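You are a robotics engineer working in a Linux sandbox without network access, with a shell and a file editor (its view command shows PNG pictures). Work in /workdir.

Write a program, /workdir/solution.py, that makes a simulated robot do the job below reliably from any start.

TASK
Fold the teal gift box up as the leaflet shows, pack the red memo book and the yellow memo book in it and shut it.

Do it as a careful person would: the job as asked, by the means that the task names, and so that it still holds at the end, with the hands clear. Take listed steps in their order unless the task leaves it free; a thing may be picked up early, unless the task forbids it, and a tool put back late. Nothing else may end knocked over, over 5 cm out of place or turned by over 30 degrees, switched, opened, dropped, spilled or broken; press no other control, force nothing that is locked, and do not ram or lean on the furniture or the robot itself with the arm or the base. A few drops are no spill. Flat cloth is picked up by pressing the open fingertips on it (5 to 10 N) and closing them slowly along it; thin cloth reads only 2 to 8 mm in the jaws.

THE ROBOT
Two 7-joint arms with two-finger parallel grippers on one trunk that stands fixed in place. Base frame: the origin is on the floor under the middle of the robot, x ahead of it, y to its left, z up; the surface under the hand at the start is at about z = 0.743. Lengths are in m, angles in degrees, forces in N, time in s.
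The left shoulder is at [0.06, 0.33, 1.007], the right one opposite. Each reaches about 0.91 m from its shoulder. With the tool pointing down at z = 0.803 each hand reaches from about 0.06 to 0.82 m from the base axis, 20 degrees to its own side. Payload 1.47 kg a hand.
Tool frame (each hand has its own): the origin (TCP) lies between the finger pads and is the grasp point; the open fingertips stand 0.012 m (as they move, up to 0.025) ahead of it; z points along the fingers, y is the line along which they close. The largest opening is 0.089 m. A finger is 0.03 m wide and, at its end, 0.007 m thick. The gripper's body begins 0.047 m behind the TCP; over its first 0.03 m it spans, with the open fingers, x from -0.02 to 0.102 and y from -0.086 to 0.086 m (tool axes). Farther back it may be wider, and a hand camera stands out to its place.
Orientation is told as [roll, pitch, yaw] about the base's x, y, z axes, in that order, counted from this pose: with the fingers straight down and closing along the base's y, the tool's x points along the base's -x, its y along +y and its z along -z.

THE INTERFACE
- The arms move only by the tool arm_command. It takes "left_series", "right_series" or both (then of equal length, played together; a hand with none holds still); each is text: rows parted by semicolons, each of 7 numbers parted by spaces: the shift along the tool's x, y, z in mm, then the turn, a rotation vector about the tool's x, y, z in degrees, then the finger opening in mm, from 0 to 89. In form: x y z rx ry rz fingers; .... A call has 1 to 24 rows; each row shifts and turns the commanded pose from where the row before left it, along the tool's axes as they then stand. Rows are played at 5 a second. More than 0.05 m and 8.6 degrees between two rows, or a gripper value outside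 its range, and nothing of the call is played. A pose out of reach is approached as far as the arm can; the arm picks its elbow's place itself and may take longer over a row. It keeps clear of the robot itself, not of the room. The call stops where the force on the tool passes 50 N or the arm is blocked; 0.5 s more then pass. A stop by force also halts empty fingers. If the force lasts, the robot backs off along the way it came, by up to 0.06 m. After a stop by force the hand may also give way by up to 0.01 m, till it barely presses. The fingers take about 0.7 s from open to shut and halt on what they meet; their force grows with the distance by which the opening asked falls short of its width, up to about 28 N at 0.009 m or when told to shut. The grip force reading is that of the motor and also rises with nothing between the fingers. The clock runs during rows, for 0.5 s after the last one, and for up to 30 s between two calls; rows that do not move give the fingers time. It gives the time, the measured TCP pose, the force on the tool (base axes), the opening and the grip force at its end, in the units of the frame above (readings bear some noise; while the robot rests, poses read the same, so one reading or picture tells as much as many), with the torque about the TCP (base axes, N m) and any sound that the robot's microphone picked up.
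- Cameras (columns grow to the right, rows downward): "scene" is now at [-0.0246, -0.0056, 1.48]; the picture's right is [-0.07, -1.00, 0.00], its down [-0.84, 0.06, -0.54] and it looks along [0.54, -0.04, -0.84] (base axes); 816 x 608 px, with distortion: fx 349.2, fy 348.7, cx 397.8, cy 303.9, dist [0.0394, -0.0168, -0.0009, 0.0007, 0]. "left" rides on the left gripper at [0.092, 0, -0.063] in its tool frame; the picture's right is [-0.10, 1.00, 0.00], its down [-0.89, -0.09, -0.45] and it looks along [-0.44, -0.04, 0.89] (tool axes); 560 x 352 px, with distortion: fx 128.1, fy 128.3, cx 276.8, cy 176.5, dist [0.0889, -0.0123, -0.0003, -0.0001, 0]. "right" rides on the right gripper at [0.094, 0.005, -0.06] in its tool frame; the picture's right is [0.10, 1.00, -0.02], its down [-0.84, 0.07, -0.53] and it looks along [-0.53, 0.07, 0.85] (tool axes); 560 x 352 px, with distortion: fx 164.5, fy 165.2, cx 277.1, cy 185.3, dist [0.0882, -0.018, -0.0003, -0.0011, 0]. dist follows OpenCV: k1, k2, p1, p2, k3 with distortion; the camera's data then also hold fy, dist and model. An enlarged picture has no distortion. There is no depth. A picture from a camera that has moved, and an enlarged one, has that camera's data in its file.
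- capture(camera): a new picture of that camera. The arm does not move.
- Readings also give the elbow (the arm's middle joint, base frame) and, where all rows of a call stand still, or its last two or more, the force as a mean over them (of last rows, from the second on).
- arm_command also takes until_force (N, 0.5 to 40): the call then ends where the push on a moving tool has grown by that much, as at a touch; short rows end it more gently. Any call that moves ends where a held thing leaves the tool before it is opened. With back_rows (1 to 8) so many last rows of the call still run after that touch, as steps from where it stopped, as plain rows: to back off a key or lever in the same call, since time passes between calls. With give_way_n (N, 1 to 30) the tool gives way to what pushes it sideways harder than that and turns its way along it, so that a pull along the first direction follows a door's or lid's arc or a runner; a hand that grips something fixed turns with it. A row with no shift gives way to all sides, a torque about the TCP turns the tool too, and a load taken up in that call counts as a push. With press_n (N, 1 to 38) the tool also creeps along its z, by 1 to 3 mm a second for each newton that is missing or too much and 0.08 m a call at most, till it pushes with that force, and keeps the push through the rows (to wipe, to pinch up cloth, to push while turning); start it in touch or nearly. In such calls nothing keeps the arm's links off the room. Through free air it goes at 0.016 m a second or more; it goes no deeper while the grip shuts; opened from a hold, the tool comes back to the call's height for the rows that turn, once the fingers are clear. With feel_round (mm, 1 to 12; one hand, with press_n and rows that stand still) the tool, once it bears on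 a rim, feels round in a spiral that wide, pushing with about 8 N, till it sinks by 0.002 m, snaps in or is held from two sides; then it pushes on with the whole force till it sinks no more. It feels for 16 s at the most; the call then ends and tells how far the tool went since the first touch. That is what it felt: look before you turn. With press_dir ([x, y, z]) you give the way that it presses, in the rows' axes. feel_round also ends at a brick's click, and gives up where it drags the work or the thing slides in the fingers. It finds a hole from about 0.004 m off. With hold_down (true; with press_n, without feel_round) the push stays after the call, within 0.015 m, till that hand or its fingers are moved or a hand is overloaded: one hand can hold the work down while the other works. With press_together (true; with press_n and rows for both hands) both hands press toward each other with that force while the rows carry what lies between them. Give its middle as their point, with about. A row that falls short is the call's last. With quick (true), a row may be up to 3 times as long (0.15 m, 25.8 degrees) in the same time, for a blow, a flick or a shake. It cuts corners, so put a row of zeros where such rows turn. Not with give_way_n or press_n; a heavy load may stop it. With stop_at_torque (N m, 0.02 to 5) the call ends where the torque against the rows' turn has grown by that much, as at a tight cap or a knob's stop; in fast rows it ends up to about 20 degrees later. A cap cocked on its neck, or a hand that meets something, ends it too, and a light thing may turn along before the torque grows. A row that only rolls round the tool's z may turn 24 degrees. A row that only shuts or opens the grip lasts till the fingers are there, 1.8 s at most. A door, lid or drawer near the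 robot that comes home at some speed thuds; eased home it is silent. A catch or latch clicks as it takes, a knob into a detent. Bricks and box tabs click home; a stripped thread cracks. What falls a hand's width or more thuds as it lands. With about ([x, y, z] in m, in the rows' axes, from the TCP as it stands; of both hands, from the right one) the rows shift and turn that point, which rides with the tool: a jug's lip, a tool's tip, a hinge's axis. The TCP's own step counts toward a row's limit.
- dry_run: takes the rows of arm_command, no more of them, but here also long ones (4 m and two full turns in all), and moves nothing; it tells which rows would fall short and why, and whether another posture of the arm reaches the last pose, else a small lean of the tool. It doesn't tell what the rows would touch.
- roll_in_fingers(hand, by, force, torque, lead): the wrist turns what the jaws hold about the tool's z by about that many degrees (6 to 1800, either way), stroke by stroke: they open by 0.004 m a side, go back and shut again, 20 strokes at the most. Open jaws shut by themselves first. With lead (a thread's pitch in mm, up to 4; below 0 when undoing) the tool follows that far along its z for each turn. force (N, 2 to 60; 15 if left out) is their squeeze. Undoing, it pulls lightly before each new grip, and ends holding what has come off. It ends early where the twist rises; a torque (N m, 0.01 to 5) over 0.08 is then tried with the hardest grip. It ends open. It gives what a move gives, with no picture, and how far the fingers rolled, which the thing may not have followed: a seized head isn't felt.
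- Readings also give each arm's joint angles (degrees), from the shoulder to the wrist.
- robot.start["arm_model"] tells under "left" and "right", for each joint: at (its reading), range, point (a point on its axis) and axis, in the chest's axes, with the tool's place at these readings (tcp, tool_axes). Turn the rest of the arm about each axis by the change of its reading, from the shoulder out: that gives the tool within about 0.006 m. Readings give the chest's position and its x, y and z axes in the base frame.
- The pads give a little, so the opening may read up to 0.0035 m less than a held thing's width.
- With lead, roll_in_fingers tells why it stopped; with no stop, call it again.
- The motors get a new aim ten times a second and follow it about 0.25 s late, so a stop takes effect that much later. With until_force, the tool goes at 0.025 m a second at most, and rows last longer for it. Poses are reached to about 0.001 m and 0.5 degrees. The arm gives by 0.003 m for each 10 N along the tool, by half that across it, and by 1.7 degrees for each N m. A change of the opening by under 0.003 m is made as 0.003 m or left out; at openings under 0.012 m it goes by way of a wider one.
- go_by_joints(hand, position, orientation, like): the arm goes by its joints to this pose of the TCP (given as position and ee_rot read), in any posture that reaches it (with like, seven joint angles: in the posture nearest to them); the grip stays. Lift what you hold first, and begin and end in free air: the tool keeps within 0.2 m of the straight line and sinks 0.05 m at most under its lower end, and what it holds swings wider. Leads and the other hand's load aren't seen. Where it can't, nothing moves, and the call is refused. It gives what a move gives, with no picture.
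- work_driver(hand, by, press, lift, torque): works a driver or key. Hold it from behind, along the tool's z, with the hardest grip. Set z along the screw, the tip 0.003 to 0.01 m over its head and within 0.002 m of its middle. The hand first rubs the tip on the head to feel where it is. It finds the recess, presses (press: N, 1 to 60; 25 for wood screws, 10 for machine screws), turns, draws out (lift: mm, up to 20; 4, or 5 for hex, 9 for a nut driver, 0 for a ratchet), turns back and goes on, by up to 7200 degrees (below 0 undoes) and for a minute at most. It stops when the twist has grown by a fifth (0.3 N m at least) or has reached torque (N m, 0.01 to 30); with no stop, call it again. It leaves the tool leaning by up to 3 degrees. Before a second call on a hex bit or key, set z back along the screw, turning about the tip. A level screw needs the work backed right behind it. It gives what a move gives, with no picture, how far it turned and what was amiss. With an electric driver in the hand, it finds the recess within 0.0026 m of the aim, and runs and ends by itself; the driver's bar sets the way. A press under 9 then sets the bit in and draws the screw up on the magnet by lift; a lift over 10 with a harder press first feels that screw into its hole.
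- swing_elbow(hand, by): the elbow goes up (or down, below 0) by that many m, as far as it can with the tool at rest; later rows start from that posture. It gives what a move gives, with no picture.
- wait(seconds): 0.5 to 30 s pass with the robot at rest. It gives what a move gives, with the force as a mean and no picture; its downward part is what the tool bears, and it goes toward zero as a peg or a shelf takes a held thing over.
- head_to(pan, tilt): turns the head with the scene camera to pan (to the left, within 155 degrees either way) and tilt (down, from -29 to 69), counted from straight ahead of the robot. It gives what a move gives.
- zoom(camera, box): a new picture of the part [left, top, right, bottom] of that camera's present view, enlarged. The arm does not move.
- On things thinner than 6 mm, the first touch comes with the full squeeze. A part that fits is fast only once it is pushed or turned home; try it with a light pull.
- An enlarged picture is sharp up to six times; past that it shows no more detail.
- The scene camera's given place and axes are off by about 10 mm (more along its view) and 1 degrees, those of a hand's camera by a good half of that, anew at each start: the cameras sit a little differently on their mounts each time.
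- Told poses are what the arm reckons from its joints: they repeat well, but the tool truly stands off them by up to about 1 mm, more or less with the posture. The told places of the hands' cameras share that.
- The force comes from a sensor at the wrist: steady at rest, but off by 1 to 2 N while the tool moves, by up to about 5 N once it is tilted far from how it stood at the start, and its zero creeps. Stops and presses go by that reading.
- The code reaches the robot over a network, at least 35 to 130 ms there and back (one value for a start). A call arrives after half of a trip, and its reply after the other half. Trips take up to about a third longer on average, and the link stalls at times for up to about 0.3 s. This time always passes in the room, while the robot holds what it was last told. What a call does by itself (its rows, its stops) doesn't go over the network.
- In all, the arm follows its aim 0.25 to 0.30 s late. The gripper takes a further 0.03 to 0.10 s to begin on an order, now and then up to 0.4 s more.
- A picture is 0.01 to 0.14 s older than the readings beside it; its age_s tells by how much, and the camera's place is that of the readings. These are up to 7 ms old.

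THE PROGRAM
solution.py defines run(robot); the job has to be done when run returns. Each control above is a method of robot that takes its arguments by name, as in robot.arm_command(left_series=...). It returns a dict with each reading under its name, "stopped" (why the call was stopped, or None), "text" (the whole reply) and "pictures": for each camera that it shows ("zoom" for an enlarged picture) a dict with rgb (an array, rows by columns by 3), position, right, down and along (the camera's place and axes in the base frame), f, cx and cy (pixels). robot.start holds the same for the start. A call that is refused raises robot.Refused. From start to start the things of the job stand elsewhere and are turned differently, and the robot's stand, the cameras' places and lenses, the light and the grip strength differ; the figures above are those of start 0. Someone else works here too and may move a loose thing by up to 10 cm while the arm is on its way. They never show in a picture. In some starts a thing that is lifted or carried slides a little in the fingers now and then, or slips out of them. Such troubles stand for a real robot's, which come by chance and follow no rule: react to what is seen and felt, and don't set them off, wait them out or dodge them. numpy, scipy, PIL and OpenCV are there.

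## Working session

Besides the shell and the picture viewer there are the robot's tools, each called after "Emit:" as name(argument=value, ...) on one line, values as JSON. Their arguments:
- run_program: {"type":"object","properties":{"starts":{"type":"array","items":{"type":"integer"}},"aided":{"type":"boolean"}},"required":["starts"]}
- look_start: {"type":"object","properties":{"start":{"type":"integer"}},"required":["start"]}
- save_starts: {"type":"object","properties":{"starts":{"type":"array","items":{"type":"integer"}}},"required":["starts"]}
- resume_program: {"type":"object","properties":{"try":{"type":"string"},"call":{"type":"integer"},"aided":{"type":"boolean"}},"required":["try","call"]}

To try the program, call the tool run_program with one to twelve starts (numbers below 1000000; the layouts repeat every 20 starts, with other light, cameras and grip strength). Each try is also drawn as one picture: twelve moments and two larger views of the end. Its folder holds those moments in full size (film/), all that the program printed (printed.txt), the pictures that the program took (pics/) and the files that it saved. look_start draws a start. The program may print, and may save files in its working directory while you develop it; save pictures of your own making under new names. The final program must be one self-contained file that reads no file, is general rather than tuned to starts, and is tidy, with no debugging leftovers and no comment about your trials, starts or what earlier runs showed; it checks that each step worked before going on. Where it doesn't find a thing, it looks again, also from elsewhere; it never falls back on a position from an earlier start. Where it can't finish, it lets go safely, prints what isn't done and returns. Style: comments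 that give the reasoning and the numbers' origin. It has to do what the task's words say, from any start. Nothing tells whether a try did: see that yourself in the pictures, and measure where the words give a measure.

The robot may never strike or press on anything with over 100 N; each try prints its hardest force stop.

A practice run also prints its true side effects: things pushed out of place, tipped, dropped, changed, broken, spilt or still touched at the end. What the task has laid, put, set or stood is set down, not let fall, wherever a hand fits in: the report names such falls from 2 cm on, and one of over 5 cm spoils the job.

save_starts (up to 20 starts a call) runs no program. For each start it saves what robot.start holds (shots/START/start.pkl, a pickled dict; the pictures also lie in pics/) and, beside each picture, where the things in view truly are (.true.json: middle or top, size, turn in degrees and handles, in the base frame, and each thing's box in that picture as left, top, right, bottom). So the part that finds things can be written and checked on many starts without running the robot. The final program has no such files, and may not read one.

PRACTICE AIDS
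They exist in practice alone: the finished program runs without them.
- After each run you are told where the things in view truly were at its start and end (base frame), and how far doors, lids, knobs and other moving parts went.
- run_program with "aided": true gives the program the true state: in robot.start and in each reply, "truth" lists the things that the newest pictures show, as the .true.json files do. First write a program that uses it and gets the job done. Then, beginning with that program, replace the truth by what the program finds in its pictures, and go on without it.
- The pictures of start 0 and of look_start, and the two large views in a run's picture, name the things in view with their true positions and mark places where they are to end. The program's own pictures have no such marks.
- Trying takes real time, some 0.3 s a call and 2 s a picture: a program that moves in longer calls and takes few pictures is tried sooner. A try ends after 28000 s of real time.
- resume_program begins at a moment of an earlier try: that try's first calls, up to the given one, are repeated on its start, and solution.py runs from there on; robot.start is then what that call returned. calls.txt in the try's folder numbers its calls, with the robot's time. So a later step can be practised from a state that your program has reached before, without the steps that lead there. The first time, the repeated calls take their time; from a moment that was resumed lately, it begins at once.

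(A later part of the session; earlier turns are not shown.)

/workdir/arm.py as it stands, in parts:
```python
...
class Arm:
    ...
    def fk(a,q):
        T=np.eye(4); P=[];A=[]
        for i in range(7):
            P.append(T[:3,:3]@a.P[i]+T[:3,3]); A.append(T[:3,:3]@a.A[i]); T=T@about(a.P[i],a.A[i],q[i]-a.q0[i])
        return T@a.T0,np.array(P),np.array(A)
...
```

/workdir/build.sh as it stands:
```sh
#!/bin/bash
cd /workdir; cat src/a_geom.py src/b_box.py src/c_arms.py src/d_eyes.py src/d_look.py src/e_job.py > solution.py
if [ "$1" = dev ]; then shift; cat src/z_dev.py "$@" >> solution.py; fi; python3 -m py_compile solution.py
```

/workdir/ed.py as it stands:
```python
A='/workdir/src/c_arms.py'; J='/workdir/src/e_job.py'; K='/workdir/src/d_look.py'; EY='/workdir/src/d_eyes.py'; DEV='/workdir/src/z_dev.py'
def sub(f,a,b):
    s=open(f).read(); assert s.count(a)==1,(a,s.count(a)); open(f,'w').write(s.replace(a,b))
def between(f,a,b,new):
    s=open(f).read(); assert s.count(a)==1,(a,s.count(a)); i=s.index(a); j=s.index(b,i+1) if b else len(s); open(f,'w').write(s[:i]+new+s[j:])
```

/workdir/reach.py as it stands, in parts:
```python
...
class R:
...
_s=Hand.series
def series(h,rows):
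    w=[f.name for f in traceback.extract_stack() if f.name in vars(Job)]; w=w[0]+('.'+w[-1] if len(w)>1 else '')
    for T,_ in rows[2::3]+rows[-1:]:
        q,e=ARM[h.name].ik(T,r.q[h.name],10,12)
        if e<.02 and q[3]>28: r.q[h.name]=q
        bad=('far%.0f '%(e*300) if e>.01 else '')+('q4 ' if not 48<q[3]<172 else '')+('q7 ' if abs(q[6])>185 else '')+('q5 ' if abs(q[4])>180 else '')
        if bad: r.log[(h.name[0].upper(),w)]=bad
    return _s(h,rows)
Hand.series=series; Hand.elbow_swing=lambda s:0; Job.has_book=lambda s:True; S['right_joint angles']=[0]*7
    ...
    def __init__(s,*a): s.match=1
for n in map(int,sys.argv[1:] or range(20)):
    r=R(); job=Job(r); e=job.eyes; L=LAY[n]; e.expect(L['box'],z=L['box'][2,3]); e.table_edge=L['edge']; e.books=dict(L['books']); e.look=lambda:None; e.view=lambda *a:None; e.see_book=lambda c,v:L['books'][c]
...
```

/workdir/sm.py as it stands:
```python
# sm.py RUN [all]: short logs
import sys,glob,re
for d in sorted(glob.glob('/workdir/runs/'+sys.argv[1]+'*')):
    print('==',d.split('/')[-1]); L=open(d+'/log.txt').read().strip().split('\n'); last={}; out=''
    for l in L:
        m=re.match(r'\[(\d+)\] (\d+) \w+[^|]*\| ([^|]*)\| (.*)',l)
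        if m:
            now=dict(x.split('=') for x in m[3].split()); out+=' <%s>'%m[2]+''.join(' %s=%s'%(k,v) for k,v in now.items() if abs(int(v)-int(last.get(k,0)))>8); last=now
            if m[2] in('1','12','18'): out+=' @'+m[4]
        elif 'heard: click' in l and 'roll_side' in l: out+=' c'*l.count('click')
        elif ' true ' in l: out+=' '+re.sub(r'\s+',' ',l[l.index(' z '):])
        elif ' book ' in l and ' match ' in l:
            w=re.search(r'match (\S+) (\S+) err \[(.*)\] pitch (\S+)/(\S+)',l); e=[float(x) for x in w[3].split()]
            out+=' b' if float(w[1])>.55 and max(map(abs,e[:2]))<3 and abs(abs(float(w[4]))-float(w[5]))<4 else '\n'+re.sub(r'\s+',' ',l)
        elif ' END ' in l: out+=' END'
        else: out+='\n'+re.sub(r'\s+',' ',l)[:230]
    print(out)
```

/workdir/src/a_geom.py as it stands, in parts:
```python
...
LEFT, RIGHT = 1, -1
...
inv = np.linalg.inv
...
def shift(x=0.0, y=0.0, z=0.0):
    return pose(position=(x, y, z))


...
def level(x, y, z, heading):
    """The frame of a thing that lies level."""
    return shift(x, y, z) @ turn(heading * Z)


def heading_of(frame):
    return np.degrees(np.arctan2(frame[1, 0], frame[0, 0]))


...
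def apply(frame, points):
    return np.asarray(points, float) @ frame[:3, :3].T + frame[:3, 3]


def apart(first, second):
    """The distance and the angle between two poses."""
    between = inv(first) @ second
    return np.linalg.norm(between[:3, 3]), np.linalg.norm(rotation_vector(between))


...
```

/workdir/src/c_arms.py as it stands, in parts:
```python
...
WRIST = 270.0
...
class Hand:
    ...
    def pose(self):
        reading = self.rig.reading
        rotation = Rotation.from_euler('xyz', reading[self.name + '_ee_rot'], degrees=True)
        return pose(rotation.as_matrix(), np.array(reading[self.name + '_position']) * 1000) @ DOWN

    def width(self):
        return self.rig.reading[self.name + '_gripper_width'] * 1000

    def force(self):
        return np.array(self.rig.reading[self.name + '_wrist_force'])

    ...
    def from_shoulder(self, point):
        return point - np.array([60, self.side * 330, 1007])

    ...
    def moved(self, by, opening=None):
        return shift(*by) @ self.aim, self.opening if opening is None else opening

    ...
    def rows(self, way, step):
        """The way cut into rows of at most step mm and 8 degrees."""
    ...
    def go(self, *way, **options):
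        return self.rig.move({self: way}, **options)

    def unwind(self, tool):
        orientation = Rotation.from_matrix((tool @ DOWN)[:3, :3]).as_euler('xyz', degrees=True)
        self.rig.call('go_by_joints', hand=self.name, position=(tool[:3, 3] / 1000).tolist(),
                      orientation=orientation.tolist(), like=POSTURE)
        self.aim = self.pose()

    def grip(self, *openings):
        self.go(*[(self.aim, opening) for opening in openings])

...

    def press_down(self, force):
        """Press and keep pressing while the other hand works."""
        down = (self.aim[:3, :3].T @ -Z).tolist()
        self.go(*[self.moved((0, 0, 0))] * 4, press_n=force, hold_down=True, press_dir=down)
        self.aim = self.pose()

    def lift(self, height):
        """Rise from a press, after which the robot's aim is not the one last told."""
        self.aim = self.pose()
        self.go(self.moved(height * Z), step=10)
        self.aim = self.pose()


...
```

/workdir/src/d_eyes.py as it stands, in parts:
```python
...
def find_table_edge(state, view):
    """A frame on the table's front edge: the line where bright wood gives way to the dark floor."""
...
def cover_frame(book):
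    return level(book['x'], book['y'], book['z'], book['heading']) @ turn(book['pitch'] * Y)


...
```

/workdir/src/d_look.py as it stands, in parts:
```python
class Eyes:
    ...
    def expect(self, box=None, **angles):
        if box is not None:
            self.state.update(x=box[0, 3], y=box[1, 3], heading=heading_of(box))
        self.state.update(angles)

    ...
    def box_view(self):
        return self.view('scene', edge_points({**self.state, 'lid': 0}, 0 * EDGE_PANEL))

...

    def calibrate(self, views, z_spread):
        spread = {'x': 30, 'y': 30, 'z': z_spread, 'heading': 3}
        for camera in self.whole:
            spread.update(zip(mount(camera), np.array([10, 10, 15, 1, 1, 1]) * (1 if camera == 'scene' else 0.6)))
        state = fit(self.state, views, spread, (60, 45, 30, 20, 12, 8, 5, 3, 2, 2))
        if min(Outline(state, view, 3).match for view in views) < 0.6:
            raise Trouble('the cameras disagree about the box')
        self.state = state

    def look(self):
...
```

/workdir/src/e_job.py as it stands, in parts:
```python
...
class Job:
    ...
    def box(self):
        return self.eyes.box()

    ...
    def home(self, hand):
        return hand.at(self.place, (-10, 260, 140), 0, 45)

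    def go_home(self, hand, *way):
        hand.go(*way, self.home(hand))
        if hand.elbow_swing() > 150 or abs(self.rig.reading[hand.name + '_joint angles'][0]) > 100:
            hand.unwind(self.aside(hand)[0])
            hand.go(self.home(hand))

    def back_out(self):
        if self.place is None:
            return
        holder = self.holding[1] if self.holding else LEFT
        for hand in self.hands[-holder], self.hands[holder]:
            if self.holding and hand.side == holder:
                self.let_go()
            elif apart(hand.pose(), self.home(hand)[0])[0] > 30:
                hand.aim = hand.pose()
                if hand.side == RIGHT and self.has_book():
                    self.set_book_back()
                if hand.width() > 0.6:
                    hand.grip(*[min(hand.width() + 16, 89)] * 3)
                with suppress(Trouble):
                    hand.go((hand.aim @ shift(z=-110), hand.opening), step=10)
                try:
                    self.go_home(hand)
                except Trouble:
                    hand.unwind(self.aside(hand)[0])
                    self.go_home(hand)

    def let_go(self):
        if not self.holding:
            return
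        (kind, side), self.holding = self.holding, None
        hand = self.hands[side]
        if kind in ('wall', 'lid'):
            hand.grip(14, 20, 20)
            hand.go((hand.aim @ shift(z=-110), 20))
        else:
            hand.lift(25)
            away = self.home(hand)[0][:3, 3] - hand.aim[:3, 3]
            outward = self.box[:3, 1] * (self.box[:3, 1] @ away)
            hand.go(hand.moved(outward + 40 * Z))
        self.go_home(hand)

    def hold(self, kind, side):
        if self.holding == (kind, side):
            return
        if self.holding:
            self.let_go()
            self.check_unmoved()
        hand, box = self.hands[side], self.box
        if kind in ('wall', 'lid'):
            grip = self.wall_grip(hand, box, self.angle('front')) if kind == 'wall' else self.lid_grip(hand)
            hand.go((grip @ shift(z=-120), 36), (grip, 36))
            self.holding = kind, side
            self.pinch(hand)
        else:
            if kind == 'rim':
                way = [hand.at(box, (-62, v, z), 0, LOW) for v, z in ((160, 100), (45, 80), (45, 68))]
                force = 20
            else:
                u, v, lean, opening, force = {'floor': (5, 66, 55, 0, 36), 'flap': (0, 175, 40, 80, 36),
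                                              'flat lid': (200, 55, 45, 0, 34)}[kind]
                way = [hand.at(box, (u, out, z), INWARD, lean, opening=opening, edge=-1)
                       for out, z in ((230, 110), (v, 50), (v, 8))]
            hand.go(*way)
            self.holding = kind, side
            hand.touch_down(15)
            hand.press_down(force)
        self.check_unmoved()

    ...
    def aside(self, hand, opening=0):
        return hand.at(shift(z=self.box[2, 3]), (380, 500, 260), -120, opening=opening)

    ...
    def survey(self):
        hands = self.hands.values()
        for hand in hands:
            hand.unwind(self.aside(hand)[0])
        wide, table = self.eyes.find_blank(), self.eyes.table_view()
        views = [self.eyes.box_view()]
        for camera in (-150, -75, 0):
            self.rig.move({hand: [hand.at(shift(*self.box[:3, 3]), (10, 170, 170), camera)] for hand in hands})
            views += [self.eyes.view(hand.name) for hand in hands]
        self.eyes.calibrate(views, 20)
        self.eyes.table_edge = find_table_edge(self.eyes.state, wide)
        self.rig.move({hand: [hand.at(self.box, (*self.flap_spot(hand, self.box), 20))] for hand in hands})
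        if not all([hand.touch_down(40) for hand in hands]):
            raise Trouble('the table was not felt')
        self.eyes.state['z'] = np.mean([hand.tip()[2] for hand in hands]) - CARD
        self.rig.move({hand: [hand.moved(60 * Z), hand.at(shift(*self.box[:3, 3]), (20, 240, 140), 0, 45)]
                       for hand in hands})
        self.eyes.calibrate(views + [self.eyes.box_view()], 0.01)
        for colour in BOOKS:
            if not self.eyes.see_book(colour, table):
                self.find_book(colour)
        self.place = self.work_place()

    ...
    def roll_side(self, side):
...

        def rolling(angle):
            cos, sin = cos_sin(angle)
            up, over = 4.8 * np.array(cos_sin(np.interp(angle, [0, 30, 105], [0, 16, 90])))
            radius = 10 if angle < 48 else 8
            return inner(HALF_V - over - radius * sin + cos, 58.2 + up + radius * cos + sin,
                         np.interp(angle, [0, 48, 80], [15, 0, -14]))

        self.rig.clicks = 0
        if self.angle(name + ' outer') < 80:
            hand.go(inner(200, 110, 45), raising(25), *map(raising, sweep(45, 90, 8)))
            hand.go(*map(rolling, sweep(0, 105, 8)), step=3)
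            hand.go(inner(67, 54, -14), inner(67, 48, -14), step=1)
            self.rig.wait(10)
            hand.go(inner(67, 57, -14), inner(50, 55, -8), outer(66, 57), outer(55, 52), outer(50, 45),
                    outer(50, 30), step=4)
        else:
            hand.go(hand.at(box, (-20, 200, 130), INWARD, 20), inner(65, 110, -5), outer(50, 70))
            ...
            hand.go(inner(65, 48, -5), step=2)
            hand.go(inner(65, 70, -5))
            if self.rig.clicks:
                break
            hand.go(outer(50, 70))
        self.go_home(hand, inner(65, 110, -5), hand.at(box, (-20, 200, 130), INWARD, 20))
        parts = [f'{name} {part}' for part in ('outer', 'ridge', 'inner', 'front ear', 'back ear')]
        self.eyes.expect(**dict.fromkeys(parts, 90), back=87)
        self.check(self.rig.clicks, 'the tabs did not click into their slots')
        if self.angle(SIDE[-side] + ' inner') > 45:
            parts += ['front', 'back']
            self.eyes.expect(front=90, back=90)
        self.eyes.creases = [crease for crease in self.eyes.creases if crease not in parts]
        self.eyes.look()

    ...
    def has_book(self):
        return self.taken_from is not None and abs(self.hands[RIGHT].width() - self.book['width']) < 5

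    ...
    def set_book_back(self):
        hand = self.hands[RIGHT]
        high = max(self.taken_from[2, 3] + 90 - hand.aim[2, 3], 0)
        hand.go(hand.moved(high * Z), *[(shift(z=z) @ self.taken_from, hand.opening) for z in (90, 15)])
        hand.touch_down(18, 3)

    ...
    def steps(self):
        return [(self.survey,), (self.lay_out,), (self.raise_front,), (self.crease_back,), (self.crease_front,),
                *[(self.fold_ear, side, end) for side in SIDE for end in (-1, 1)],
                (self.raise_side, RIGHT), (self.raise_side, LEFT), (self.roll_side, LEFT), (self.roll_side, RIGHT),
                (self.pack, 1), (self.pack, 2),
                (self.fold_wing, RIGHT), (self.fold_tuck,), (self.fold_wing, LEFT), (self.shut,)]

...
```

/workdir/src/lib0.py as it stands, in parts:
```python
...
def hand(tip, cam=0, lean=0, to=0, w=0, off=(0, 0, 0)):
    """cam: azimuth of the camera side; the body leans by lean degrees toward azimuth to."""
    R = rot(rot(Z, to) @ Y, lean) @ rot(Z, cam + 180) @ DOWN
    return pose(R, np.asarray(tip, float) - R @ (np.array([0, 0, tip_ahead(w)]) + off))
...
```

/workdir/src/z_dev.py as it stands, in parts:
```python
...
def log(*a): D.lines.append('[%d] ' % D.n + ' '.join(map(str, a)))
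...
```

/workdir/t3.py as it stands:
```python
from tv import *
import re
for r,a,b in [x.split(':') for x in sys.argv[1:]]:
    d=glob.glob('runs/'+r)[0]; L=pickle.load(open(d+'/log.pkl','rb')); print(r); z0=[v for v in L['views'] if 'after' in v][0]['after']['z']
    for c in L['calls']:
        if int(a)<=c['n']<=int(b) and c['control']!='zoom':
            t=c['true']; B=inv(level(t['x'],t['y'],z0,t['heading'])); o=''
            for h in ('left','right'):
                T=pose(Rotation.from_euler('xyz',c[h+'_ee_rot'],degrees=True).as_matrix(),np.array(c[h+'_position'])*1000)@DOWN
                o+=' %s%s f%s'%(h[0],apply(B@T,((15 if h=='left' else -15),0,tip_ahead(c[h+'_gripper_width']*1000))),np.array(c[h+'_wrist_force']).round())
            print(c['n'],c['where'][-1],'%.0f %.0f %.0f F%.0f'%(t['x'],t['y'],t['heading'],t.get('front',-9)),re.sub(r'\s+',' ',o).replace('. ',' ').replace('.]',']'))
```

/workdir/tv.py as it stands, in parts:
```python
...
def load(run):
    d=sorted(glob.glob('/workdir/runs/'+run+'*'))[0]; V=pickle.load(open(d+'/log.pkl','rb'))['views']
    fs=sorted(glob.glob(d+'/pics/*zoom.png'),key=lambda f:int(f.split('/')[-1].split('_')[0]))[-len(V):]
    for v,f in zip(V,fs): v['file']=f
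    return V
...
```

```bash
cd /workdir && python3 - <<'E'
from ed import *
between(A,"    def press_down(self, force):","    def lift(self",'''    def press_down(self, force, brace=0):
        """Press and keep pressing while the other hand works."""
        free, down = self.force(), (self.aim[:3, :3].T @ -Z).tolist()
        back = np.zeros(3)
        for _ in range(2):
            self.go(*[self.moved(back * part) for part in (0.3, 0.7, 1, 1)],
                    press_n=force, hold_down=True, press_dir=down)
            self.aim = self.pose()
            back = (self.force() - free - brace) * (1, 1, 0)

''')
sub(J,"            hand.press_down(force)\n","            hand.press_down(force, 4 * box[:3, 0] * (kind == 'floor'))\n")
sub(J,"""            hand.grip(14, 20, 20)
            hand.go((hand.aim""","""            hand.grip(14, 20, 20)
            hand.aim = hand.pose()
            hand.go((hand.aim""")
sub(J,"""        hand.go(*way, self.home(hand))
""","""        hand.go(*way, self.home(hand))
        if apart(hand.aim, hand.pose())[0] > 3:
            hand.aim = hand.pose()
""")
between(J,"            if self.holding and hand.side == holder:","    def let_go",'''            if self.holding and hand.side == holder:
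                self.let_go()
            hand.aim = hand.pose()
            if apart(hand.aim, self.home(hand)[0])[0] > 30:
                if hand.side == RIGHT and self.has_book():
                    self.set_book_back()
                if hand.width() > 0.6:
                    hand.grip(*[min(hand.width() + 16, 89)] * 3)
                with suppress(Trouble):
                    hand.go((hand.aim @ shift(z=-110), hand.opening), step=10)
            try:
                self.go_home(hand)
            except Trouble:
                hand.unwind(self.aside(hand)[0])
                self.go_home(hand)

''')
sub(J,"        self.eyes.table_edge = find_table_edge(self.eyes.state, wide)\n","")
sub(J,"self.eyes.calibrate(views, 20)","self.eyes.calibrate(views, wide, 20)")
sub(J,"self.eyes.calibrate(views + [self.eyes.box_view()], 0.01)","self.eyes.calibrate(views + [self.eyes.box_view()], wide, 0.01)")
sub(K,"def calibrate(self, views, z_spread):","def calibrate(self, views, wide, z_spread):")
sub(K,"""disagree about the box')
        self.state = state
""","""disagree about the box')
        self.state, self.table_edge = state, find_table_edge(state, wide)
""")
sub(J,"        self.rig.clicks = 0\n","")
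sub(J,"""'the tabs did not click into their slots')
""","""'the tabs did not click into their slots')
        self.rig.clicks = 0
""")
E
echo "LAST = 10" > /tmp/l.py; ./build.sh dev /tmp/l.py; grep -n "self.eyes.look()$" src/e_job.py | head -0; python3 reach.py 1 2>&1 | tail -3
```

```text
1 390,239,3 > 393,178,3 > 393,174,3 > 391,214,3 | L lay_out.drag:q4  L raise_front:q4  L raise_front.pry:q4  L raise_front.go_home:q4 
```

```bash
cd /workdir && ./build.sh dev
```

```text
(no output)
```

Emit:
run_program(starts=[60,61,62,68], aided=true)

```text
start 60: the program ran to its end; ended at 701 s after 265 calls; force stops 0; side effects: none; picture: runs/074_start60/film.png
truly, at the start (base frame, m): teal gift box middle [0.419, 0.203, 0.744], turned -116.0 degrees; red memo book middle [0.577, -0.137, 0.761], turned 35.0 degrees; teal gift box inside top [0.422, 0.202, 0.745], turned -116.0 degrees; yellow memo book middle [0.475, -0.228, 0.761], turned 73.0 degrees; teal gift box left outer wall middle [0.467, 0.302, 0.744], turned to -0.0 degrees (shut 90.0, open 0.0); teal gift box left wall top middle [0.48, 0.33, 0.744], turned to 0.0 degrees (shut 90.0, open 0.0); teal gift box left back ear middle [0.535, 0.26, 0.744], turned to 0.0 degrees (shut 90.0, open 0.0); teal gift box left front ear middle [0.391, 0.33, 0.744], turned to -0.0 degrees (shut 90.0, open 0.0); teal gift box left inner wall middle [0.493, 0.357, 0.744], turned to 0.0 degrees (shut 90.0, open 0.0); stock board middle [0.521, -0.196, 0.748], turned 133.0 degrees; teal gift box back wall middle [0.493, 0.168, 0.744], turned to -0.0 degrees (shut 90.0, open 0.0); teal gift box front wall middle [0.345, 0.239, 0.744], turned to 0.0 degrees (shut 90.0, open 0.0); teal gift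 box left lid wing middle [0.607, 0.216, 0.744], turned to 0.0 degrees (shut 90.0, open 0.0); teal gift box lid middle [0.565, 0.132, 0.744], turned to -0.0 degrees (shut 90.0, open 0.0); teal gift box right outer wall middle [0.371, 0.105, 0.744], turned to -0.0 degrees (shut 90.0, open 0.0); teal gift box right back ear middle [0.446, 0.077, 0.744], turned to 0.0 degrees (shut 90.0, open 0.0)
truly, at the end (base frame, m): teal gift box middle [0.414, 0.105, 0.744], turned -91.0 degrees; red memo book middle [0.415, 0.105, 0.754], turned 89.0 degrees; teal gift box inside top [0.418, 0.105, 0.745], turned -91.0 degrees; yellow memo book middle [0.416, 0.105, 0.77], turned 89.0 degrees; stock board middle [0.521, -0.196, 0.748], turned 133.0 degrees; teal gift box right wall top middle [0.413, 0.027, 0.801], turned to 91.8 degrees (shut 90.0, open 0.0); teal gift box right outer wall middle [0.413, 0.024, 0.773], turned to 89.6 degrees (shut 90.0, open 0.0); teal gift box right inner wall middle [0.413, 0.029, 0.773], turned to 88.1 degrees (shut 90.0, open 0.0); teal gift box right front ear middle [0.382, 0.027, 0.772], turned to 89.5 degrees (shut 90.0, open 0.0); teal gift box right back ear middle [0.442, 0.026, 0.771], turned to 89.5 degrees (shut 90.0, open 0.0); teal gift box right lid wing middle [0.413, 0.037, 0.779], turned to 102.5 degrees (shut 90.0, open 0.0); teal gift box left wall top middle [0.415, 0.184, 0.802], turned to 88.5 degrees (shut 90.0, open 0.0); teal gift box left outer wall middle [0.415, 0.186, 0.773], turned to 89.5 degrees (shut 90.0, open 0.0); teal gift box left front ear middle [0.385, 0.184, 0.772], turned to 89.5 degrees (shut 90.0, open 0.0); teal gift box left inner wall middle [0.415, 0.181, 0.774], turned to 90.8 degrees (shut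 90.0, open 0.0); teal gift box left back ear middle [0.445, 0.183, 0.771], turned to 89.5 degrees (shut 90.0, open 0.0)
truly, parts that move: teal gift box left outer wall turns from 90 (shut) to 0 (open) degrees: -0 at the start, -1.8 to 93.3 on the way, 89.5 at the end; teal gift box left wall top turns from 90 (shut) to 0 (open) degrees: 0 at the start, -0.4 to 88.5 on the way, 88.5 at the end; teal gift box left back ear turns from 90 (shut) to 0 (open) degrees: 0 at the start, 0 to 136.4 on the way, 89.5 at the end; teal gift box left front ear turns from 90 (shut) to 0 (open) degrees: -0 at the start, -11.2 to 144.3 on the way, 89.5 at the end; teal gift box left inner wall turns from 90 (shut) to 0 (open) degrees: 0 at the start, 0 to 104.7 on the way, 90.8 at the end; teal gift box back wall turns from 90 (shut) to 0 (open) degrees: -0 at the start, -0 to 141.9 on the way, 91.1 at the end; teal gift box front wall turns from 90 (shut) to 0 (open) degrees: 0 at the start, -58.8 to 146.5 on the way, 89.4 at the end; teal gift box left lid wing turns from 90 (shut) to 0 (open) degrees: 0 at the start, -1.9 to 162.9 on the way, 96 at the end
[265] END LFE=90 LBE=90 LO=90 LT=88 LI=91 RFE=90 RBE=90 RO=90 RT=92 RI=88 RW=102 | 414 105 -1.0

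start 61: the program ran to its end; ended at 733 s after 290 calls; force stops 0; side effects: none; picture: runs/074_start61/film.png
truly, at the start (base frame, m): teal gift box middle [0.309, 0.206, 0.748], turned -83.0 degrees; red memo book middle [0.508, -0.054, 0.763], turned -58.0 degrees; teal gift box inside top [0.313, 0.206, 0.749], turned -83.0 degrees; yellow memo book middle [0.513, -0.189, 0.763], turned 14.0 degrees; teal gift box left lid wing middle [0.461, 0.318, 0.748], turned to 0.0 degrees (shut 90.0, open 0.0); teal gift box left back ear middle [0.376, 0.316, 0.748], turned to 0.0 degrees (shut 90.0, open 0.0); teal gift box lid middle [0.47, 0.225, 0.748], turned to -0.0 degrees (shut 90.0, open 0.0); teal gift box back wall middle [0.39, 0.216, 0.748], turned to -0.0 degrees (shut 90.0, open 0.0); teal gift box left outer wall middle [0.296, 0.315, 0.748], turned to -0.0 degrees (shut 90.0, open 0.0); teal gift box left wall top middle [0.292, 0.345, 0.748], turned to 0.0 degrees (shut 90.0, open 0.0); teal gift box tuck flap middle [0.547, 0.234, 0.748], turned to -0.0 degrees (shut 90.0, open 0.0); teal gift box left inner wall middle [0.288, 0.375, 0.748], turned to 0.0 degrees (shut 90.0, open 0.0); teal gift box right inner wall middle [0.329, 0.036, 0.748], turned to 0.0 degrees (shut 90.0, open 0.0); teal gift box right lid wing middle [0.483, 0.132, 0.748], turned to 0.0 degrees (shut 90.0, open 0.0); teal gift box right wall top middle [0.325, 0.067, 0.748], turned to 0.0 degrees (shut 90.0, open 0.0); stock board middle [0.498, -0.135, 0.751], turned 0.0 degrees
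truly, at the end (base frame, m): teal gift box middle [0.394, 0.203, 0.748], turned -89.0 degrees; red memo book middle [0.395, 0.204, 0.756], turned 90.0 degrees; teal gift box inside top [0.398, 0.203, 0.749], turned -89.0 degrees; yellow memo book middle [0.396, 0.204, 0.772], turned 90.0 degrees; stock board middle [0.498, -0.135, 0.751], turned 0.0 degrees; teal gift box right wall top middle [0.396, 0.124, 0.805], turned to 92.0 degrees (shut 90.0, open 0.0); teal gift box right outer wall middle [0.396, 0.122, 0.776], turned to 89.6 degrees (shut 90.0, open 0.0); teal gift box right front ear middle [0.365, 0.124, 0.775], turned to 89.5 degrees (shut 90.0, open 0.0); teal gift box right inner wall middle [0.396, 0.127, 0.777], turned to 87.9 degrees (shut 90.0, open 0.0); teal gift box right back ear middle [0.425, 0.125, 0.774], turned to 89.5 degrees (shut 90.0, open 0.0); teal gift box right lid wing middle [0.395, 0.135, 0.782], turned to 102.4 degrees (shut 90.0, open 0.0); teal gift box left wall top middle [0.393, 0.282, 0.805], turned to 87.9 degrees (shut 90.0, open 0.0); teal gift box left outer wall middle [0.393, 0.284, 0.776], turned to 89.5 degrees (shut 90.0, open 0.0); teal gift box left front ear middle [0.362, 0.281, 0.775], turned to 89.5 degrees (shut 90.0, open 0.0); teal gift box left inner wall middle [0.393, 0.279, 0.777], turned to 91.4 degrees (shut 90.0, open 0.0); teal gift box left lid wing middle [0.393, 0.275, 0.781], turned to 92.5 degrees (shut 90.0, open 0.0)
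truly, parts that move: teal gift box left lid wing turns from 90 (shut) to 0 (open) degrees: 0 at the start, -2.2 to 156.5 on the way, 92.5 at the end; teal gift box left back ear turns from 90 (shut) to 0 (open) degrees: 0 at the start, 0 to 137 on the way, 89.4 at the end; teal gift box lid turns from 90 (shut) to 0 (open) degrees: -0 at the start, -8.9 to 91.5 on the way, 91.5 at the end; teal gift box back wall turns from 90 (shut) to 0 (open) degrees: -0 at the start, -0 to 142.4 on the way, 91.1 at the end; teal gift box left outer wall turns from 90 (shut) to 0 (open) degrees: -0 at the start, -2 to 94.3 on the way, 89.5 at the end; teal gift box left wall top turns from 90 (shut) to 0 (open) degrees: 0 at the start, -0.5 to 88.1 on the way, 87.9 at the end; teal gift box tuck flap turns from 90 (shut) to 0 (open) degrees: -0 at the start, -0 to 114 on the way, 88.1 at the end; teal gift box left inner wall turns from 90 (shut) to 0 (open) degrees: 0 at the start, 0 to 103.8 on the way, 91.4 at the end
[290] END LFE=90 LO=90 LT=88 LI=91 LW=92 RFE=90 RBE=90 RO=90 RT=92 RI=88 RW=102 | 394 203 1.0

start 62: the program ran to its end; ended at 695 s after 268 calls; force stops 0; side effects: none; picture: runs/074_start62/film.png
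truly, at the start (base frame, m): teal gift box middle [0.392, 0.168, 0.75], turned -69.0 degrees; red memo book middle [0.506, -0.087, 0.766], turned 103.0 degrees; teal gift box inside top [0.396, 0.169, 0.751], turned -69.0 degrees; yellow memo book middle [0.635, -0.146, 0.766], turned 3.0 degrees; teal gift box left outer wall middle [0.354, 0.27, 0.75], turned to -0.0 degrees (shut 90.0, open 0.0); teal gift box left back ear middle [0.432, 0.292, 0.75], turned to 0.0 degrees (shut 90.0, open 0.0); teal gift box left wall top middle [0.343, 0.299, 0.75], turned to 0.0 degrees (shut 90.0, open 0.0); teal gift box back wall middle [0.469, 0.197, 0.75], turned to -0.0 degrees (shut 90.0, open 0.0); teal gift box left inner wall middle [0.332, 0.328, 0.75], turned to 0.0 degrees (shut 90.0, open 0.0); teal gift box left front ear middle [0.281, 0.235, 0.75], turned to -0.0 degrees (shut 90.0, open 0.0); teal gift box front wall middle [0.316, 0.139, 0.75], turned to 0.0 degrees (shut 90.0, open 0.0); teal gift box left lid wing middle [0.513, 0.314, 0.75], turned to 0.0 degrees (shut 90.0, open 0.0); teal gift box lid middle [0.545, 0.225, 0.75], turned to -0.0 degrees (shut 90.0, open 0.0); teal gift box right inner wall middle [0.452, 0.008, 0.75], turned to 0.0 degrees (shut 90.0, open 0.0); teal gift box right front ear middle [0.353, 0.044, 0.75], turned to -0.0 degrees (shut 90.0, open 0.0); teal gift box right wall top middle [0.442, 0.037, 0.75], turned to 0.0 degrees (shut 90.0, open 0.0)
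truly, at the end (base frame, m): teal gift box middle [0.415, 0.181, 0.75], turned -89.0 degrees; red memo book middle [0.42, 0.18, 0.76], turned -90.0 degrees; teal gift box inside top [0.419, 0.181, 0.751], turned -89.0 degrees; yellow memo book middle [0.417, 0.181, 0.776], turned 90.0 degrees; teal gift box right wall top middle [0.416, 0.102, 0.807], turned to 90.7 degrees (shut 90.0, open 0.0); stock board middle [0.572, -0.124, 0.754], turned 63.0 degrees; teal gift box right outer wall middle [0.416, 0.1, 0.779], turned to 89.6 degrees (shut 90.0, open 0.0); teal gift box right inner wall middle [0.416, 0.104, 0.779], turned to 89.2 degrees (shut 90.0, open 0.0); teal gift box right back ear middle [0.446, 0.102, 0.777], turned to 89.5 degrees (shut 90.0, open 0.0); teal gift box right front ear middle [0.386, 0.102, 0.777], turned to 89.5 degrees (shut 90.0, open 0.0); teal gift box right lid wing middle [0.416, 0.113, 0.784], turned to 102.4 degrees (shut 90.0, open 0.0); teal gift box left wall top middle [0.414, 0.259, 0.807], turned to 88.7 degrees (shut 90.0, open 0.0); teal gift box left outer wall middle [0.414, 0.262, 0.779], turned to 89.5 degrees (shut 90.0, open 0.0); teal gift box left front ear middle [0.384, 0.259, 0.777], turned to 89.5 degrees (shut 90.0, open 0.0); teal gift box left inner wall middle [0.414, 0.257, 0.779], turned to 90.5 degrees (shut 90.0, open 0.0); teal gift box left lid wing middle [0.414, 0.25, 0.784], turned to 97.2 degrees (shut 90.0, open 0.0)
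truly, parts that move: teal gift box left outer wall turns from 90 (shut) to 0 (open) degrees: -0 at the start, -1.8 to 94.2 on the way, 89.5 at the end; teal gift box left back ear turns from 90 (shut) to 0 (open) degrees: 0 at the start, -0.1 to 139.4 on the way, 89.4 at the end; teal gift box left wall top turns from 90 (shut) to 0 (open) degrees: 0 at the start, -0.4 to 88.8 on the way, 88.7 at the end; teal gift box back wall turns from 90 (shut) to 0 (open) degrees: -0 at the start, -0 to 142.1 on the way, 89.4 at the end; teal gift box left inner wall turns from 90 (shut) to 0 (open) degrees: 0 at the start, 0 to 103.4 on the way, 90.5 at the end; teal gift box left front ear turns from 90 (shut) to 0 (open) degrees: -0 at the start, -11.2 to 142.4 on the way, 89.5 at the end; teal gift box front wall turns from 90 (shut) to 0 (open) degrees: 0 at the start, -58 to 146.5 on the way, 89.4 at the end; teal gift box left lid wing turns from 90 (shut) to 0 (open) degrees: 0 at the start, -2.3 to 163.7 on the way, 97.2 at the end
[268] END LFE=90 LO=90 LT=89 LI=90 LW=97 RFE=90 RBE=90 RO=90 RT=91 RI=89 RW=102 | 415 181 1.0

start 68: the program ran to its end; ended at 726 s after 276 calls; force stops 0; side effects: none; picture: runs/074_start68/film.png
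truly, at the start (base frame, m): teal gift box middle [0.42, 0.203, 0.742], turned -117.0 degrees; red memo book middle [0.334, -0.197, 0.758], turned 14.0 degrees; teal gift box inside top [0.424, 0.201, 0.743], turned -117.0 degrees; yellow memo book middle [0.404, -0.099, 0.758], turned -30.0 degrees; stock board middle [0.383, -0.157, 0.746], turned 138.0 degrees; teal gift box right lid wing middle [0.525, 0.046, 0.742], turned to 0.0 degrees (shut 90.0, open 0.0); teal gift box right inner wall middle [0.344, 0.05, 0.742], turned to 0.0 degrees (shut 90.0, open 0.0); teal gift box right back ear middle [0.446, 0.076, 0.742], turned to 0.0 degrees (shut 90.0, open 0.0); teal gift box front wall middle [0.347, 0.24, 0.742], turned to 0.0 degrees (shut 90.0, open 0.0); teal gift box left front ear middle [0.394, 0.33, 0.742], turned to -0.0 degrees (shut 90.0, open 0.0); teal gift box right wall top middle [0.357, 0.078, 0.742], turned to 0.0 degrees (shut 90.0, open 0.0); teal gift box left outer wall middle [0.469, 0.301, 0.742], turned to -0.0 degrees (shut 90.0, open 0.0); teal gift box left wall top middle [0.483, 0.328, 0.742], turned to 0.0 degrees (shut 90.0, open 0.0); teal gift box right outer wall middle [0.371, 0.105, 0.742], turned to -0.0 degrees (shut 90.0, open 0.0); teal gift box right front ear middle [0.303, 0.148, 0.742], turned to -0.0 degrees (shut 90.0, open 0.0); teal gift box back wall middle [0.493, 0.166, 0.742], turned to -0.0 degrees (shut 90.0, open 0.0)
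truly, at the end (base frame, m): teal gift box middle [0.42, 0.171, 0.742], turned -97.0 degrees; red memo book middle [0.422, 0.173, 0.752], turned 83.0 degrees; teal gift box inside top [0.424, 0.17, 0.743], turned -97.0 degrees; yellow memo book middle [0.421, 0.171, 0.768], turned 83.0 degrees; stock board middle [0.383, -0.157, 0.746], turned 138.0 degrees; teal gift box right wall top middle [0.411, 0.092, 0.799], turned to 90.7 degrees (shut 90.0, open 0.0); teal gift box right outer wall middle [0.411, 0.09, 0.771], turned to 89.5 degrees (shut 90.0, open 0.0); teal gift box right front ear middle [0.381, 0.096, 0.77], turned to 89.5 degrees (shut 90.0, open 0.0); teal gift box right inner wall middle [0.411, 0.095, 0.771], turned to 89.2 degrees (shut 90.0, open 0.0); teal gift box right back ear middle [0.44, 0.089, 0.769], turned to 89.5 degrees (shut 90.0, open 0.0); teal gift box left wall top middle [0.429, 0.249, 0.799], turned to 92.7 degrees (shut 90.0, open 0.0); teal gift box right lid wing middle [0.412, 0.103, 0.777], turned to 102.5 degrees (shut 90.0, open 0.0); teal gift box left outer wall middle [0.43, 0.251, 0.771], turned to 89.5 degrees (shut 90.0, open 0.0); teal gift box left front ear middle [0.399, 0.252, 0.77], turned to 89.5 degrees (shut 90.0, open 0.0); teal gift box left inner wall middle [0.429, 0.246, 0.771], turned to 86.6 degrees (shut 90.0, open 0.0); teal gift box left back ear middle [0.459, 0.245, 0.769], turned to 89.5 degrees (shut 90.0, open 0.0)
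truly, parts that move: teal gift box right lid wing turns from 90 (shut) to 0 (open) degrees: 0 at the start, 0 to 172 on the way, 102.5 at the end; teal gift box right inner wall turns from 90 (shut) to 0 (open) degrees: 0 at the start, -1 to 97.6 on the way, 89.2 at the end; teal gift box right back ear turns from 90 (shut) to 0 (open) degrees: 0 at the start, -1 to 139.9 on the way, 89.5 at the end; teal gift box front wall turns from 90 (shut) to 0 (open) degrees: 0 at the start, -58.6 to 146.7 on the way, 89.4 at the end; teal gift box left front ear turns from 90 (shut) to 0 (open) degrees: -0 at the start, -11.8 to 144.1 on the way, 89.5 at the end; teal gift box right wall top turns from 90 (shut) to 0 (open) degrees: 0 at the start, -1 to 104 on the way, 90.7 at the end; teal gift box left outer wall turns from 90 (shut) to 0 (open) degrees: -0 at the start, -2.1 to 93.9 on the way, 89.5 at the end; teal gift box left wall top turns from 90 (shut) to 0 (open) degrees: 0 at the start, -0.4 to 93.9 on the way, 92.7 at the end
[276] END LFE=90 LBE=90 LO=90 LT=93 LI=87 RFE=90 RBE=90 RO=90 RT=91 RI=89 RW=102 | 420 171 -7.0
```

```bash
cd /workdir && python3 sm.py 074 | cut -c1-420; python3 t3.py 074_start61:27:40 | cut -c1-120
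```

```text
== 074_start60
 <0>  z 744.0 [0.744, 0.746] place [410.2 144.3] 4.0 <1> @416 152 1.2 t=48 <2> F=35 <3> F=52 B=67 <4> F=86 <5> LFE=85 <6> B=76 LBE=79 <7> RFE=83 <8> RBE=79 <9> RO=49 <10> LO=51 c c
[152] look 1 RO 49/43 <11> B=87 c c <12> @416 110 -0.8 t=482 b b b <13> b b b <14> <15> RW=102 <16> TK=67 <17> LW=97 <18> LID=91 TK=85 @414 107 -1.1 t=701 END
== 074_start61
 <0>  z 747.0 [0.747, 0.749] place [396.5 243.2] 1.0 <1> @392 243 1.9 t=45 <2> F=34 <3> F=52 B=68 <4> F=86 <5> LFE=86 <6> LBE=77 <7> RFE=85 <8> RFE=73 RBE=78 <9> RFE=84 RO=49 <10> LO=52 c c
[156] look 1 RBE 78/83 <11> F=88 B=87 c c <12> @395 168 0.4 t=485 b
[196] TROUBLE ['lay_in:1203', 'carry:1198'] the book is not in the fingers LFE=90 LO=90 LT=88 LI=91 RFE=90 RBE=90 RO=90 RT=92 RI=88 | 396 207 0.0 b b b <13> b b b <14> <15> RW=102 <16> TK=69 <17> LW=92 <18> LID=93 TK=84 @394 203 1.0 t=733 END
== 074_start62
 <0>  z 749.0 [0.749, 0.751] place [412.7 210.8] 2.0 <1> @414 210 4.2 t=42 <2> F=34 <3> F=52 B=67 <4> F=87 <5> LFE=83 <6> LBE=80 <7> RFE=82 <8> RBE=78 <9> RO=50 <10> LO=52 c c
[153] look 1 RO 49/43 <11> B=87 c c <12> @417 144 2.0 t=474 b b
[201] book the book does no match 0.67 0.76 err [-3.1 0.6 1.9] pitch 0/0 w 57.3/58  <13> b b b <14> <15> RW=102 <16> TK=67 <17> LW=97
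[268] look 1 LW 60/97 <18> LID=92 TK=84 LW=60 @416 181 0.4 t=695 END
== 074_start68
 <0>  z 742.0 [0.742, 0.744] place [437.6 239.2] -6.0 <1> @439 239 -7.2 t=56 <2> F=35 <3> F=52 B=67 <4> F=87 <5> LFE=86 <6> LBE=80 <7> RFE=83 <8> RBE=81 <9> RO=49 <10> LO=52 c c <11> B=87 c c <12> @419 144 -8.1 t=502 b b b <13> b b b <14> <15> RW=103 <16> TK=68 <17> LW=102 <18> LID=92 TK=84 @422 171 -6.6 t=726 END
074_start61
27 hold:800 393 243 2 F0  l[ 12.6 260.5 140.4] f[ 0 0 -0] r[ 4.1 -67 8.1] f[ 0 -0 0]
28 hold:802 393 243 2 F0  l[ 12.6 260.4 140.4] f[-0 0 -0] r[ 4.2 -67.3 2.3] f[ 0 -0 0]
29 hold:803 395 246 2 F0  l[ 10.1 257.1 140.9] f[-0 -0 -0] r[ 3.8 -67.3 1.9] f[ -6 -11 35]
30 hold:803 394 245 2 F0  l[ 11.5 258.4 140.5] f[-0 0 -0] r[ 4.1 -67.1 2 ] f[ 8 8 29]
32 raise_front:967 394 245 2 F0  l[-117 79.8 110.9] f[ 0 -0 -0] r[ 4 -67.2 1.9] f[ 6 4 36]
33 pry:944 394 245 2 F0  l[-118.9 -25.8 7 ] f[ 0 -0 0] r[ 4 -67.2 1.9] f[ 6 4 36]
34 pry:945 394 245 2 F0  l[-119.2 -25.8 0 ] f[ 0 -0 0] r[ 3.9 -67.2 2 ] f[ 6 4 36]
35 pry:956 394 245 2 F0  l[-110.3 -25.3 -0.3] f[-8 -1 7] r[ 3.9 -67.4 2 ] f[ 6 4 35]
36 pry:956 394 245 2 F0  l[-110.2 -25.3 -0.2] f[-14 -2 10] r[ 3.9 -67.4 2 ] f[ 6 4 35]
37 pry:957 396 245 1 F19  l[-107.7 -26 17.6] f[-6 0 0] r[ 3.4 -67.5 2 ] f[ 6 3 36]
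38 raise_front:969 396 245 1 F71  l[-71.9 -26.3 42.8] f[-1 -0 -0] r[ 3.3 -67.5 2 ] f[ 6 3 36]
39 go_home:735 396 245 1 F33  l[ 6.1 257.5 140.3] f[ 0 0 -1] r[ 3.2 -67.5 2 ] f[ 6 3 36]
40 go_home:739 395 245 1 F33  l[-17.9 242.1 260.1] f[ 0 0 -0] r[ 4.1 -67.5 2 ] f[ 6 3 36]
```

```bash
cd /workdir; rm -rf src_bak073; cp -r src src_bak074; cat > t4.py <<'E'
from tv import *
LAY=pickle.load(open('layouts.pkl','rb'))
print('n edge_x head | box depth,left,rel heading | books (depth,left)')
for n in range(20):
    L=LAY[n]; E=inv(L['edge']); b=E@L['box']
    print(n,'%4.0f %3.0f |'%(L['edge'][0,3],heading_of(L['edge'])),'%4.0f %4.0f %3.0f |'%(b[0,3],b[1,3],heading_of(b)),*['%4.0f %4.0f'%tuple((E@cover_frame(k))[:2,3]) for k in L['books'].values()])
L=pickle.load(open('runs/074_start61/log.pkl','rb'))
for c in L['calls']:
    if c['n'] in(194,195,196): print(c['n'],c['right_position'],c['right_gripper_width'],c['right_finger_force'],(c['stopped'] or '')[:150])
E
python3 t4.py; cat arm.py | head -40
```

```text
n edge_x head | box depth,left,rel heading | books (depth,left)
0  283   4 |  152  204 -30 |  284 -147  175 -230
1  217   3 |  102  211   4 |  289  -59  287 -194
2  246   3 |  156  190  18 |  257  -70  383 -136
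3  283  -4 |  179  173 -12 |  337  -87  210 -130
4  220   6 |  163  264  13 |  235  -13  274 -145
5  250   1 |  147   40 -23 |  281 -181  233 -272
6  238  -1 |  194  200   5 |  244 -236  146 -174
7  198   0 |  136  133  22 |  259 -297  284 -178
8  209  -7 |  183  229 -20 |  149 -179  206  -73
9  200  -2 |  133   42  28 |  206 -221  299 -312
10  288   2 |  125   92  -7 |  407 -155  278 -175
11  191   1 |  119  183 -31 |  290 -118  176 -104
12  288  -5 |  141  103   9 |  173 -294  197 -204
13  238   5 |  180  283 -21 |  328  -19  334 -131
14  215   4 |  195  177 -11 |  269 -116  270 -220
15  395   6 |  201  166  15 |  237 -112  302 -222
16  231  -4 |  130   22   7 |  114 -268  233 -280
17  198  -2 |  135  155  -3 |  201 -136  307 -151
18  439  -2 |  145  232  29 |  159  -73  233 -145
19  421  -0 |  140  204  19 |  171  -47  187 -176
194 [0.5145, -0.0499, 0.7824] 0.0532 27.0 
195 [0.5141, -0.0503, 0.813] 0.0448 0.0 stopped in row 4 (right hand): the held thing left the tool; the commanded pose is now the measured one
196 [0.514, -0.0501, 0.8119] 0.0448 0.1 
import pickle, numpy as np
exec(open('/workdir/src/lib0.py').read().split('class Bot')[0])
S=pickle.load(open('/workdir/shots/12/start.pkl','rb'))
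class Arm:
    def __init__(a,h):
        m=S['arm_model'][h]; a.h=h; a.q0=np.array(m['at']); a.rng=np.array(m['range']); a.P=np.array(m['point'])*1000+[0,0,1007]; a.A=np.array(m['axis'])
        a.T0=pose(np.array(m['tool_axes']).T,np.array(m['tcp'])*1000+[0,0,1007]); a.s=1 if h=='left' else -1
    def fk(a,q):
        T=np.eye(4); P=[];A=[]
        for i in range(7):
            P.append(T[:3,:3]@a.P[i]+T[:3,3]); A.append(T[:3,:3]@a.A[i]); T=T@about(a.P[i],a.A[i],q[i]-a.q0[i])
        return T@a.T0,np.array(P),np.array(A)
    def swivel(a,P):
        d=unit(P[4]-P[0]); e=P[3]-P[0]; up=unit(Z-d*d[2]); sd=np.cross(up,d)*a.s
        return np.degrees(np.arctan2(e@sd,e@up))
    def ik(a,T,q,sw=25,it=30):
        q=q.copy()
        for k in range(it):
            F,P,A=a.fk(q)
            e=np.r_[(T[:3,3]-F[:3,3])/300,Rot.from_matrix(T[:3,:3]@F[:3,:3].T).as_rotvec(),np.radians(sw-a.swivel(P))*.3]
            if np.abs(e).max()<1e-3: break
            J=np.zeros((7,7)); J[:3]=np.cross(A,F[:3,3]-P).T/300; J[3:6]=A.T
            d=unit(P[4]-P[0]); ev=P[3]-P[0]; ev=ev-d*(ev@d); t=-a.s*np.cross(d,ev)/(ev@ev)
            J[6,:3]=np.cross(A[:3],P[3]-P[:3])@t*.3
            dq=J.T@np.linalg.solve(J@J.T+1e-4*np.eye(7),e); q+=np.degrees(dq*min(1,.3/np.abs(dq).max()))
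        return q,np.abs(e[:6]).max()
    def reach(a,T,sw=25,q=None,n=10):
        q=a.q0 if q is None else q; F=a.fk(q)[0]; sa,sb=swing(F[:3,:3],a.h),swing(T[:3,:3],a.h)
        for t in np.arange(1,n+1)/n: q,e=a.ik(pose(unswing(sa+(sb-sa)*t),F[:3,3]*(1-t)+T[:3,3]*t),q,sw,6 if t<1 else 40)
        return q,e
L,R=Arm('left'),Arm('right')
if __name__=='__main__':
    np.set_printoptions(precision=0,suppress=True,linewidth=200)
    for a,q in ((L,L.q0),(R,R.q0),(R,[174.0,-22.6,-129.2,142.4,32.8,-13.8,-172.9]),(R,[175.4,-60,-101,108.6,-81.7,99.4,-87.8]),(L,[70.7,-30.6,-42.1,126.4,-20.4,78.1,-142.7]),(R,[65.8,-13.6,-35.7,116.3,-8.2,75.1,-146.9])): print(a.swivel(a.fk(np.array(q))[1]))
    for x,y in ((400,100),(450,100),(520,100),(450,200)):
      for a in (R,L):
        o=[]
        for out,fr in ((0,0),(0,20),(15,10),(15,20),(30,0),(30,20)):
            T=shift(x,y+a.s*70,735+60)@pose(rot(X,-a.s*out))@hand([0,0,0],180,fr,180)
            o.append(' '.join(str(a.reach(T,sw)[0][5:]) for sw in (10,)))
```

```bash
cd /workdir && python3 - <<'E'
s=open('reach.py').read()
a=s.index("    for T,_ in rows[2::3]"); b=s.index("    return _s(h,rows)")
s=s[:a]+'''    d=[np.linalg.norm(h.from_shoulder(apply(T,-WRIST*Z))) for T,_ in rows]
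    r.log.setdefault((h.name[0].upper(),w),[]).extend([min(d),max(d)])
'''+s[b:]
a=s.index("for n in map(int,sys.argv")
s=s[:a]+'''
import collections
rng=np.random.default_rng(1); bad=collections.Counter(); N=int(sys.argv[1]); fails=0
for n in range(N):
    L=LAY[n%20]
    if n>=20:
        E=level(rng.uniform(185,295) if rng.random()<.85 else rng.uniform(295,460),0,L['edge'][2,3],rng.uniform(-7,7))
        M=E@shift(y=rng.uniform(10,295)-(inv(L['edge'])@L['box'])[1,3])@inv(L['edge'])
        L=dict(edge=E,box=M@L['box'],books={c:{**k,'x':(M@cover_frame(k))[0,3],'y':(M@cover_frame(k))[1,3],'heading':rng.uniform(0,180)} for c,k in L['books'].items()})
    r=R(); job=Job(r); e=job.eyes; e.expect(L['box'],z=L['box'][2,3]); e.table_edge=L['edge']; e.books=dict(L['books']); e.look=lambda:None; e.view=lambda *a:None; e.see_book=lambda c,v:L['books'][c]
    e.find_blank=e.calibrate=lambda *a:None; z=e.state['z']
    try:
        job.survey(); e.state['z']=z
        for f,*a in job.steps()[1:]: f(*a)
    except Trouble as x: print('  trouble',x)
    out=['%s %s:%.0f'%(*k,min(v)) for k,v in r.log.items() if min(v)<192]+['%s %s:%.0f'%(*k,max(v)) for k,v in r.log.items() if max(v)>715]
    if n<20: print('%d:%.0f-%.0f'%(n,min(map(min,r.log.values())),max(map(max,r.log.values()))),end=' ')
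    if out:
        fails+=1; bad.update(o.split(':')[0] for o in out)
        if fails<12: print('\\n',n,'edge %.0f %.0f box %.0f %.0f %.0f'%(L['edge'][0,3],heading_of(L['edge']),*L['box'][:2,3],heading_of(L['box'])),*out,end='')
print('\\n',fails,N,bad)
'''
open('mc.py','w').write(s)
E
time python3 mc.py 320; python3 - <<'E'
import sys; sys.path.insert(0,'/workdir')
import arm,numpy as np
for q4 in (20,28,35,48,60,165,170,175,180):
    q=np.array([0,-25,-23,q4,-10,74,-138.]); T,P,A=arm.L.fk(q); print(q4,round(np.linalg.norm(P[4]-P[0])),end=' | ')
print(arm.L.rng.tolist(), (arm.L.P-arm.L.P[0]).round().tolist())
E
```

```text
0:218-618 1:188-635 
 1 edge 217 3 box 309 206 7 L raise_front:191 L raise_front.pry:1882:223-648 3:243-625 4:130-690 
 4 edge 220 6 box 353 274 19 L raise_front:133 L raise_front.pry:1305:238-617 6:254-610 7:204-559 8:194-613 9:222-557 10:241-691 11:166-612 
 11 edge 191 1 box 306 186 -30 L raise_front:169 L raise_front.pry:16612:253-589 13:178-685 
 13 edge 238 5 box 393 277 -16 L raise_front:180 L raise_front.pry:17814:211-605 15:258-694 16:228-584 17:207-585 18:351-694 19:314-696 
 25 edge 198 2 box 337 236 -22 L raise_front:134 L raise_front.pry:131
 28 edge 275 3 box 447 242 -17 L raise_front:190 L raise_front.pry:188
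 29 edge 194 5 box 304 266 33 L raise_front:108 L raise_front.pry:105 L raise_front.go_home:180 L shut:189
 30 edge 186 2 box 303 219 -5 L raise_front:154 L raise_front.pry:152
 31 edge 255 4 box 353 293 -27 L raise_front:150 L raise_front.pry:147
 34 edge 192 5 box 382 72 -6 L crease_front:177 L crease_front.go_home:180
 39 edge 199 -2 box 343 126 18 L raise_front.pry:190
 90 320 Counter({'L raise_front.pry': 72, 'L raise_front': 67, 'L crease_front': 8, 'R pack.pick_book': 8, 'R pack.carry': 8, 'L crease_front.go_home': 4, 'R lay_out.drag': 4, 'R survey': 4, 'L raise_front.go_home': 2, 'L shut': 2, 'R roll_side': 2})
20 649 | 28 648 | 35 645 | 48 633 | 60 615 | 165 217 | 170 191 | 175 165 | 180 139 | [[-175.0, 175.0], [-116.0, 118.0], [-175.0, 175.0], [-3.0, 181.0], [-175.0, 175.0], [-95.0, 178.0], [-175.0, 175.0]] [[0.0, 0.0, 0.0], [0.0, 0.0, 0.0], [-44.0, 52.0, 285.0], [2.0, 29.0, 296.0], [309.0, -137.0, 264.0], [309.0, -137.0, 264.0], [375.0, -174.0, 167.0]]
real	2m29.471s
user	2m29.234s
sys	0m0.376s
```

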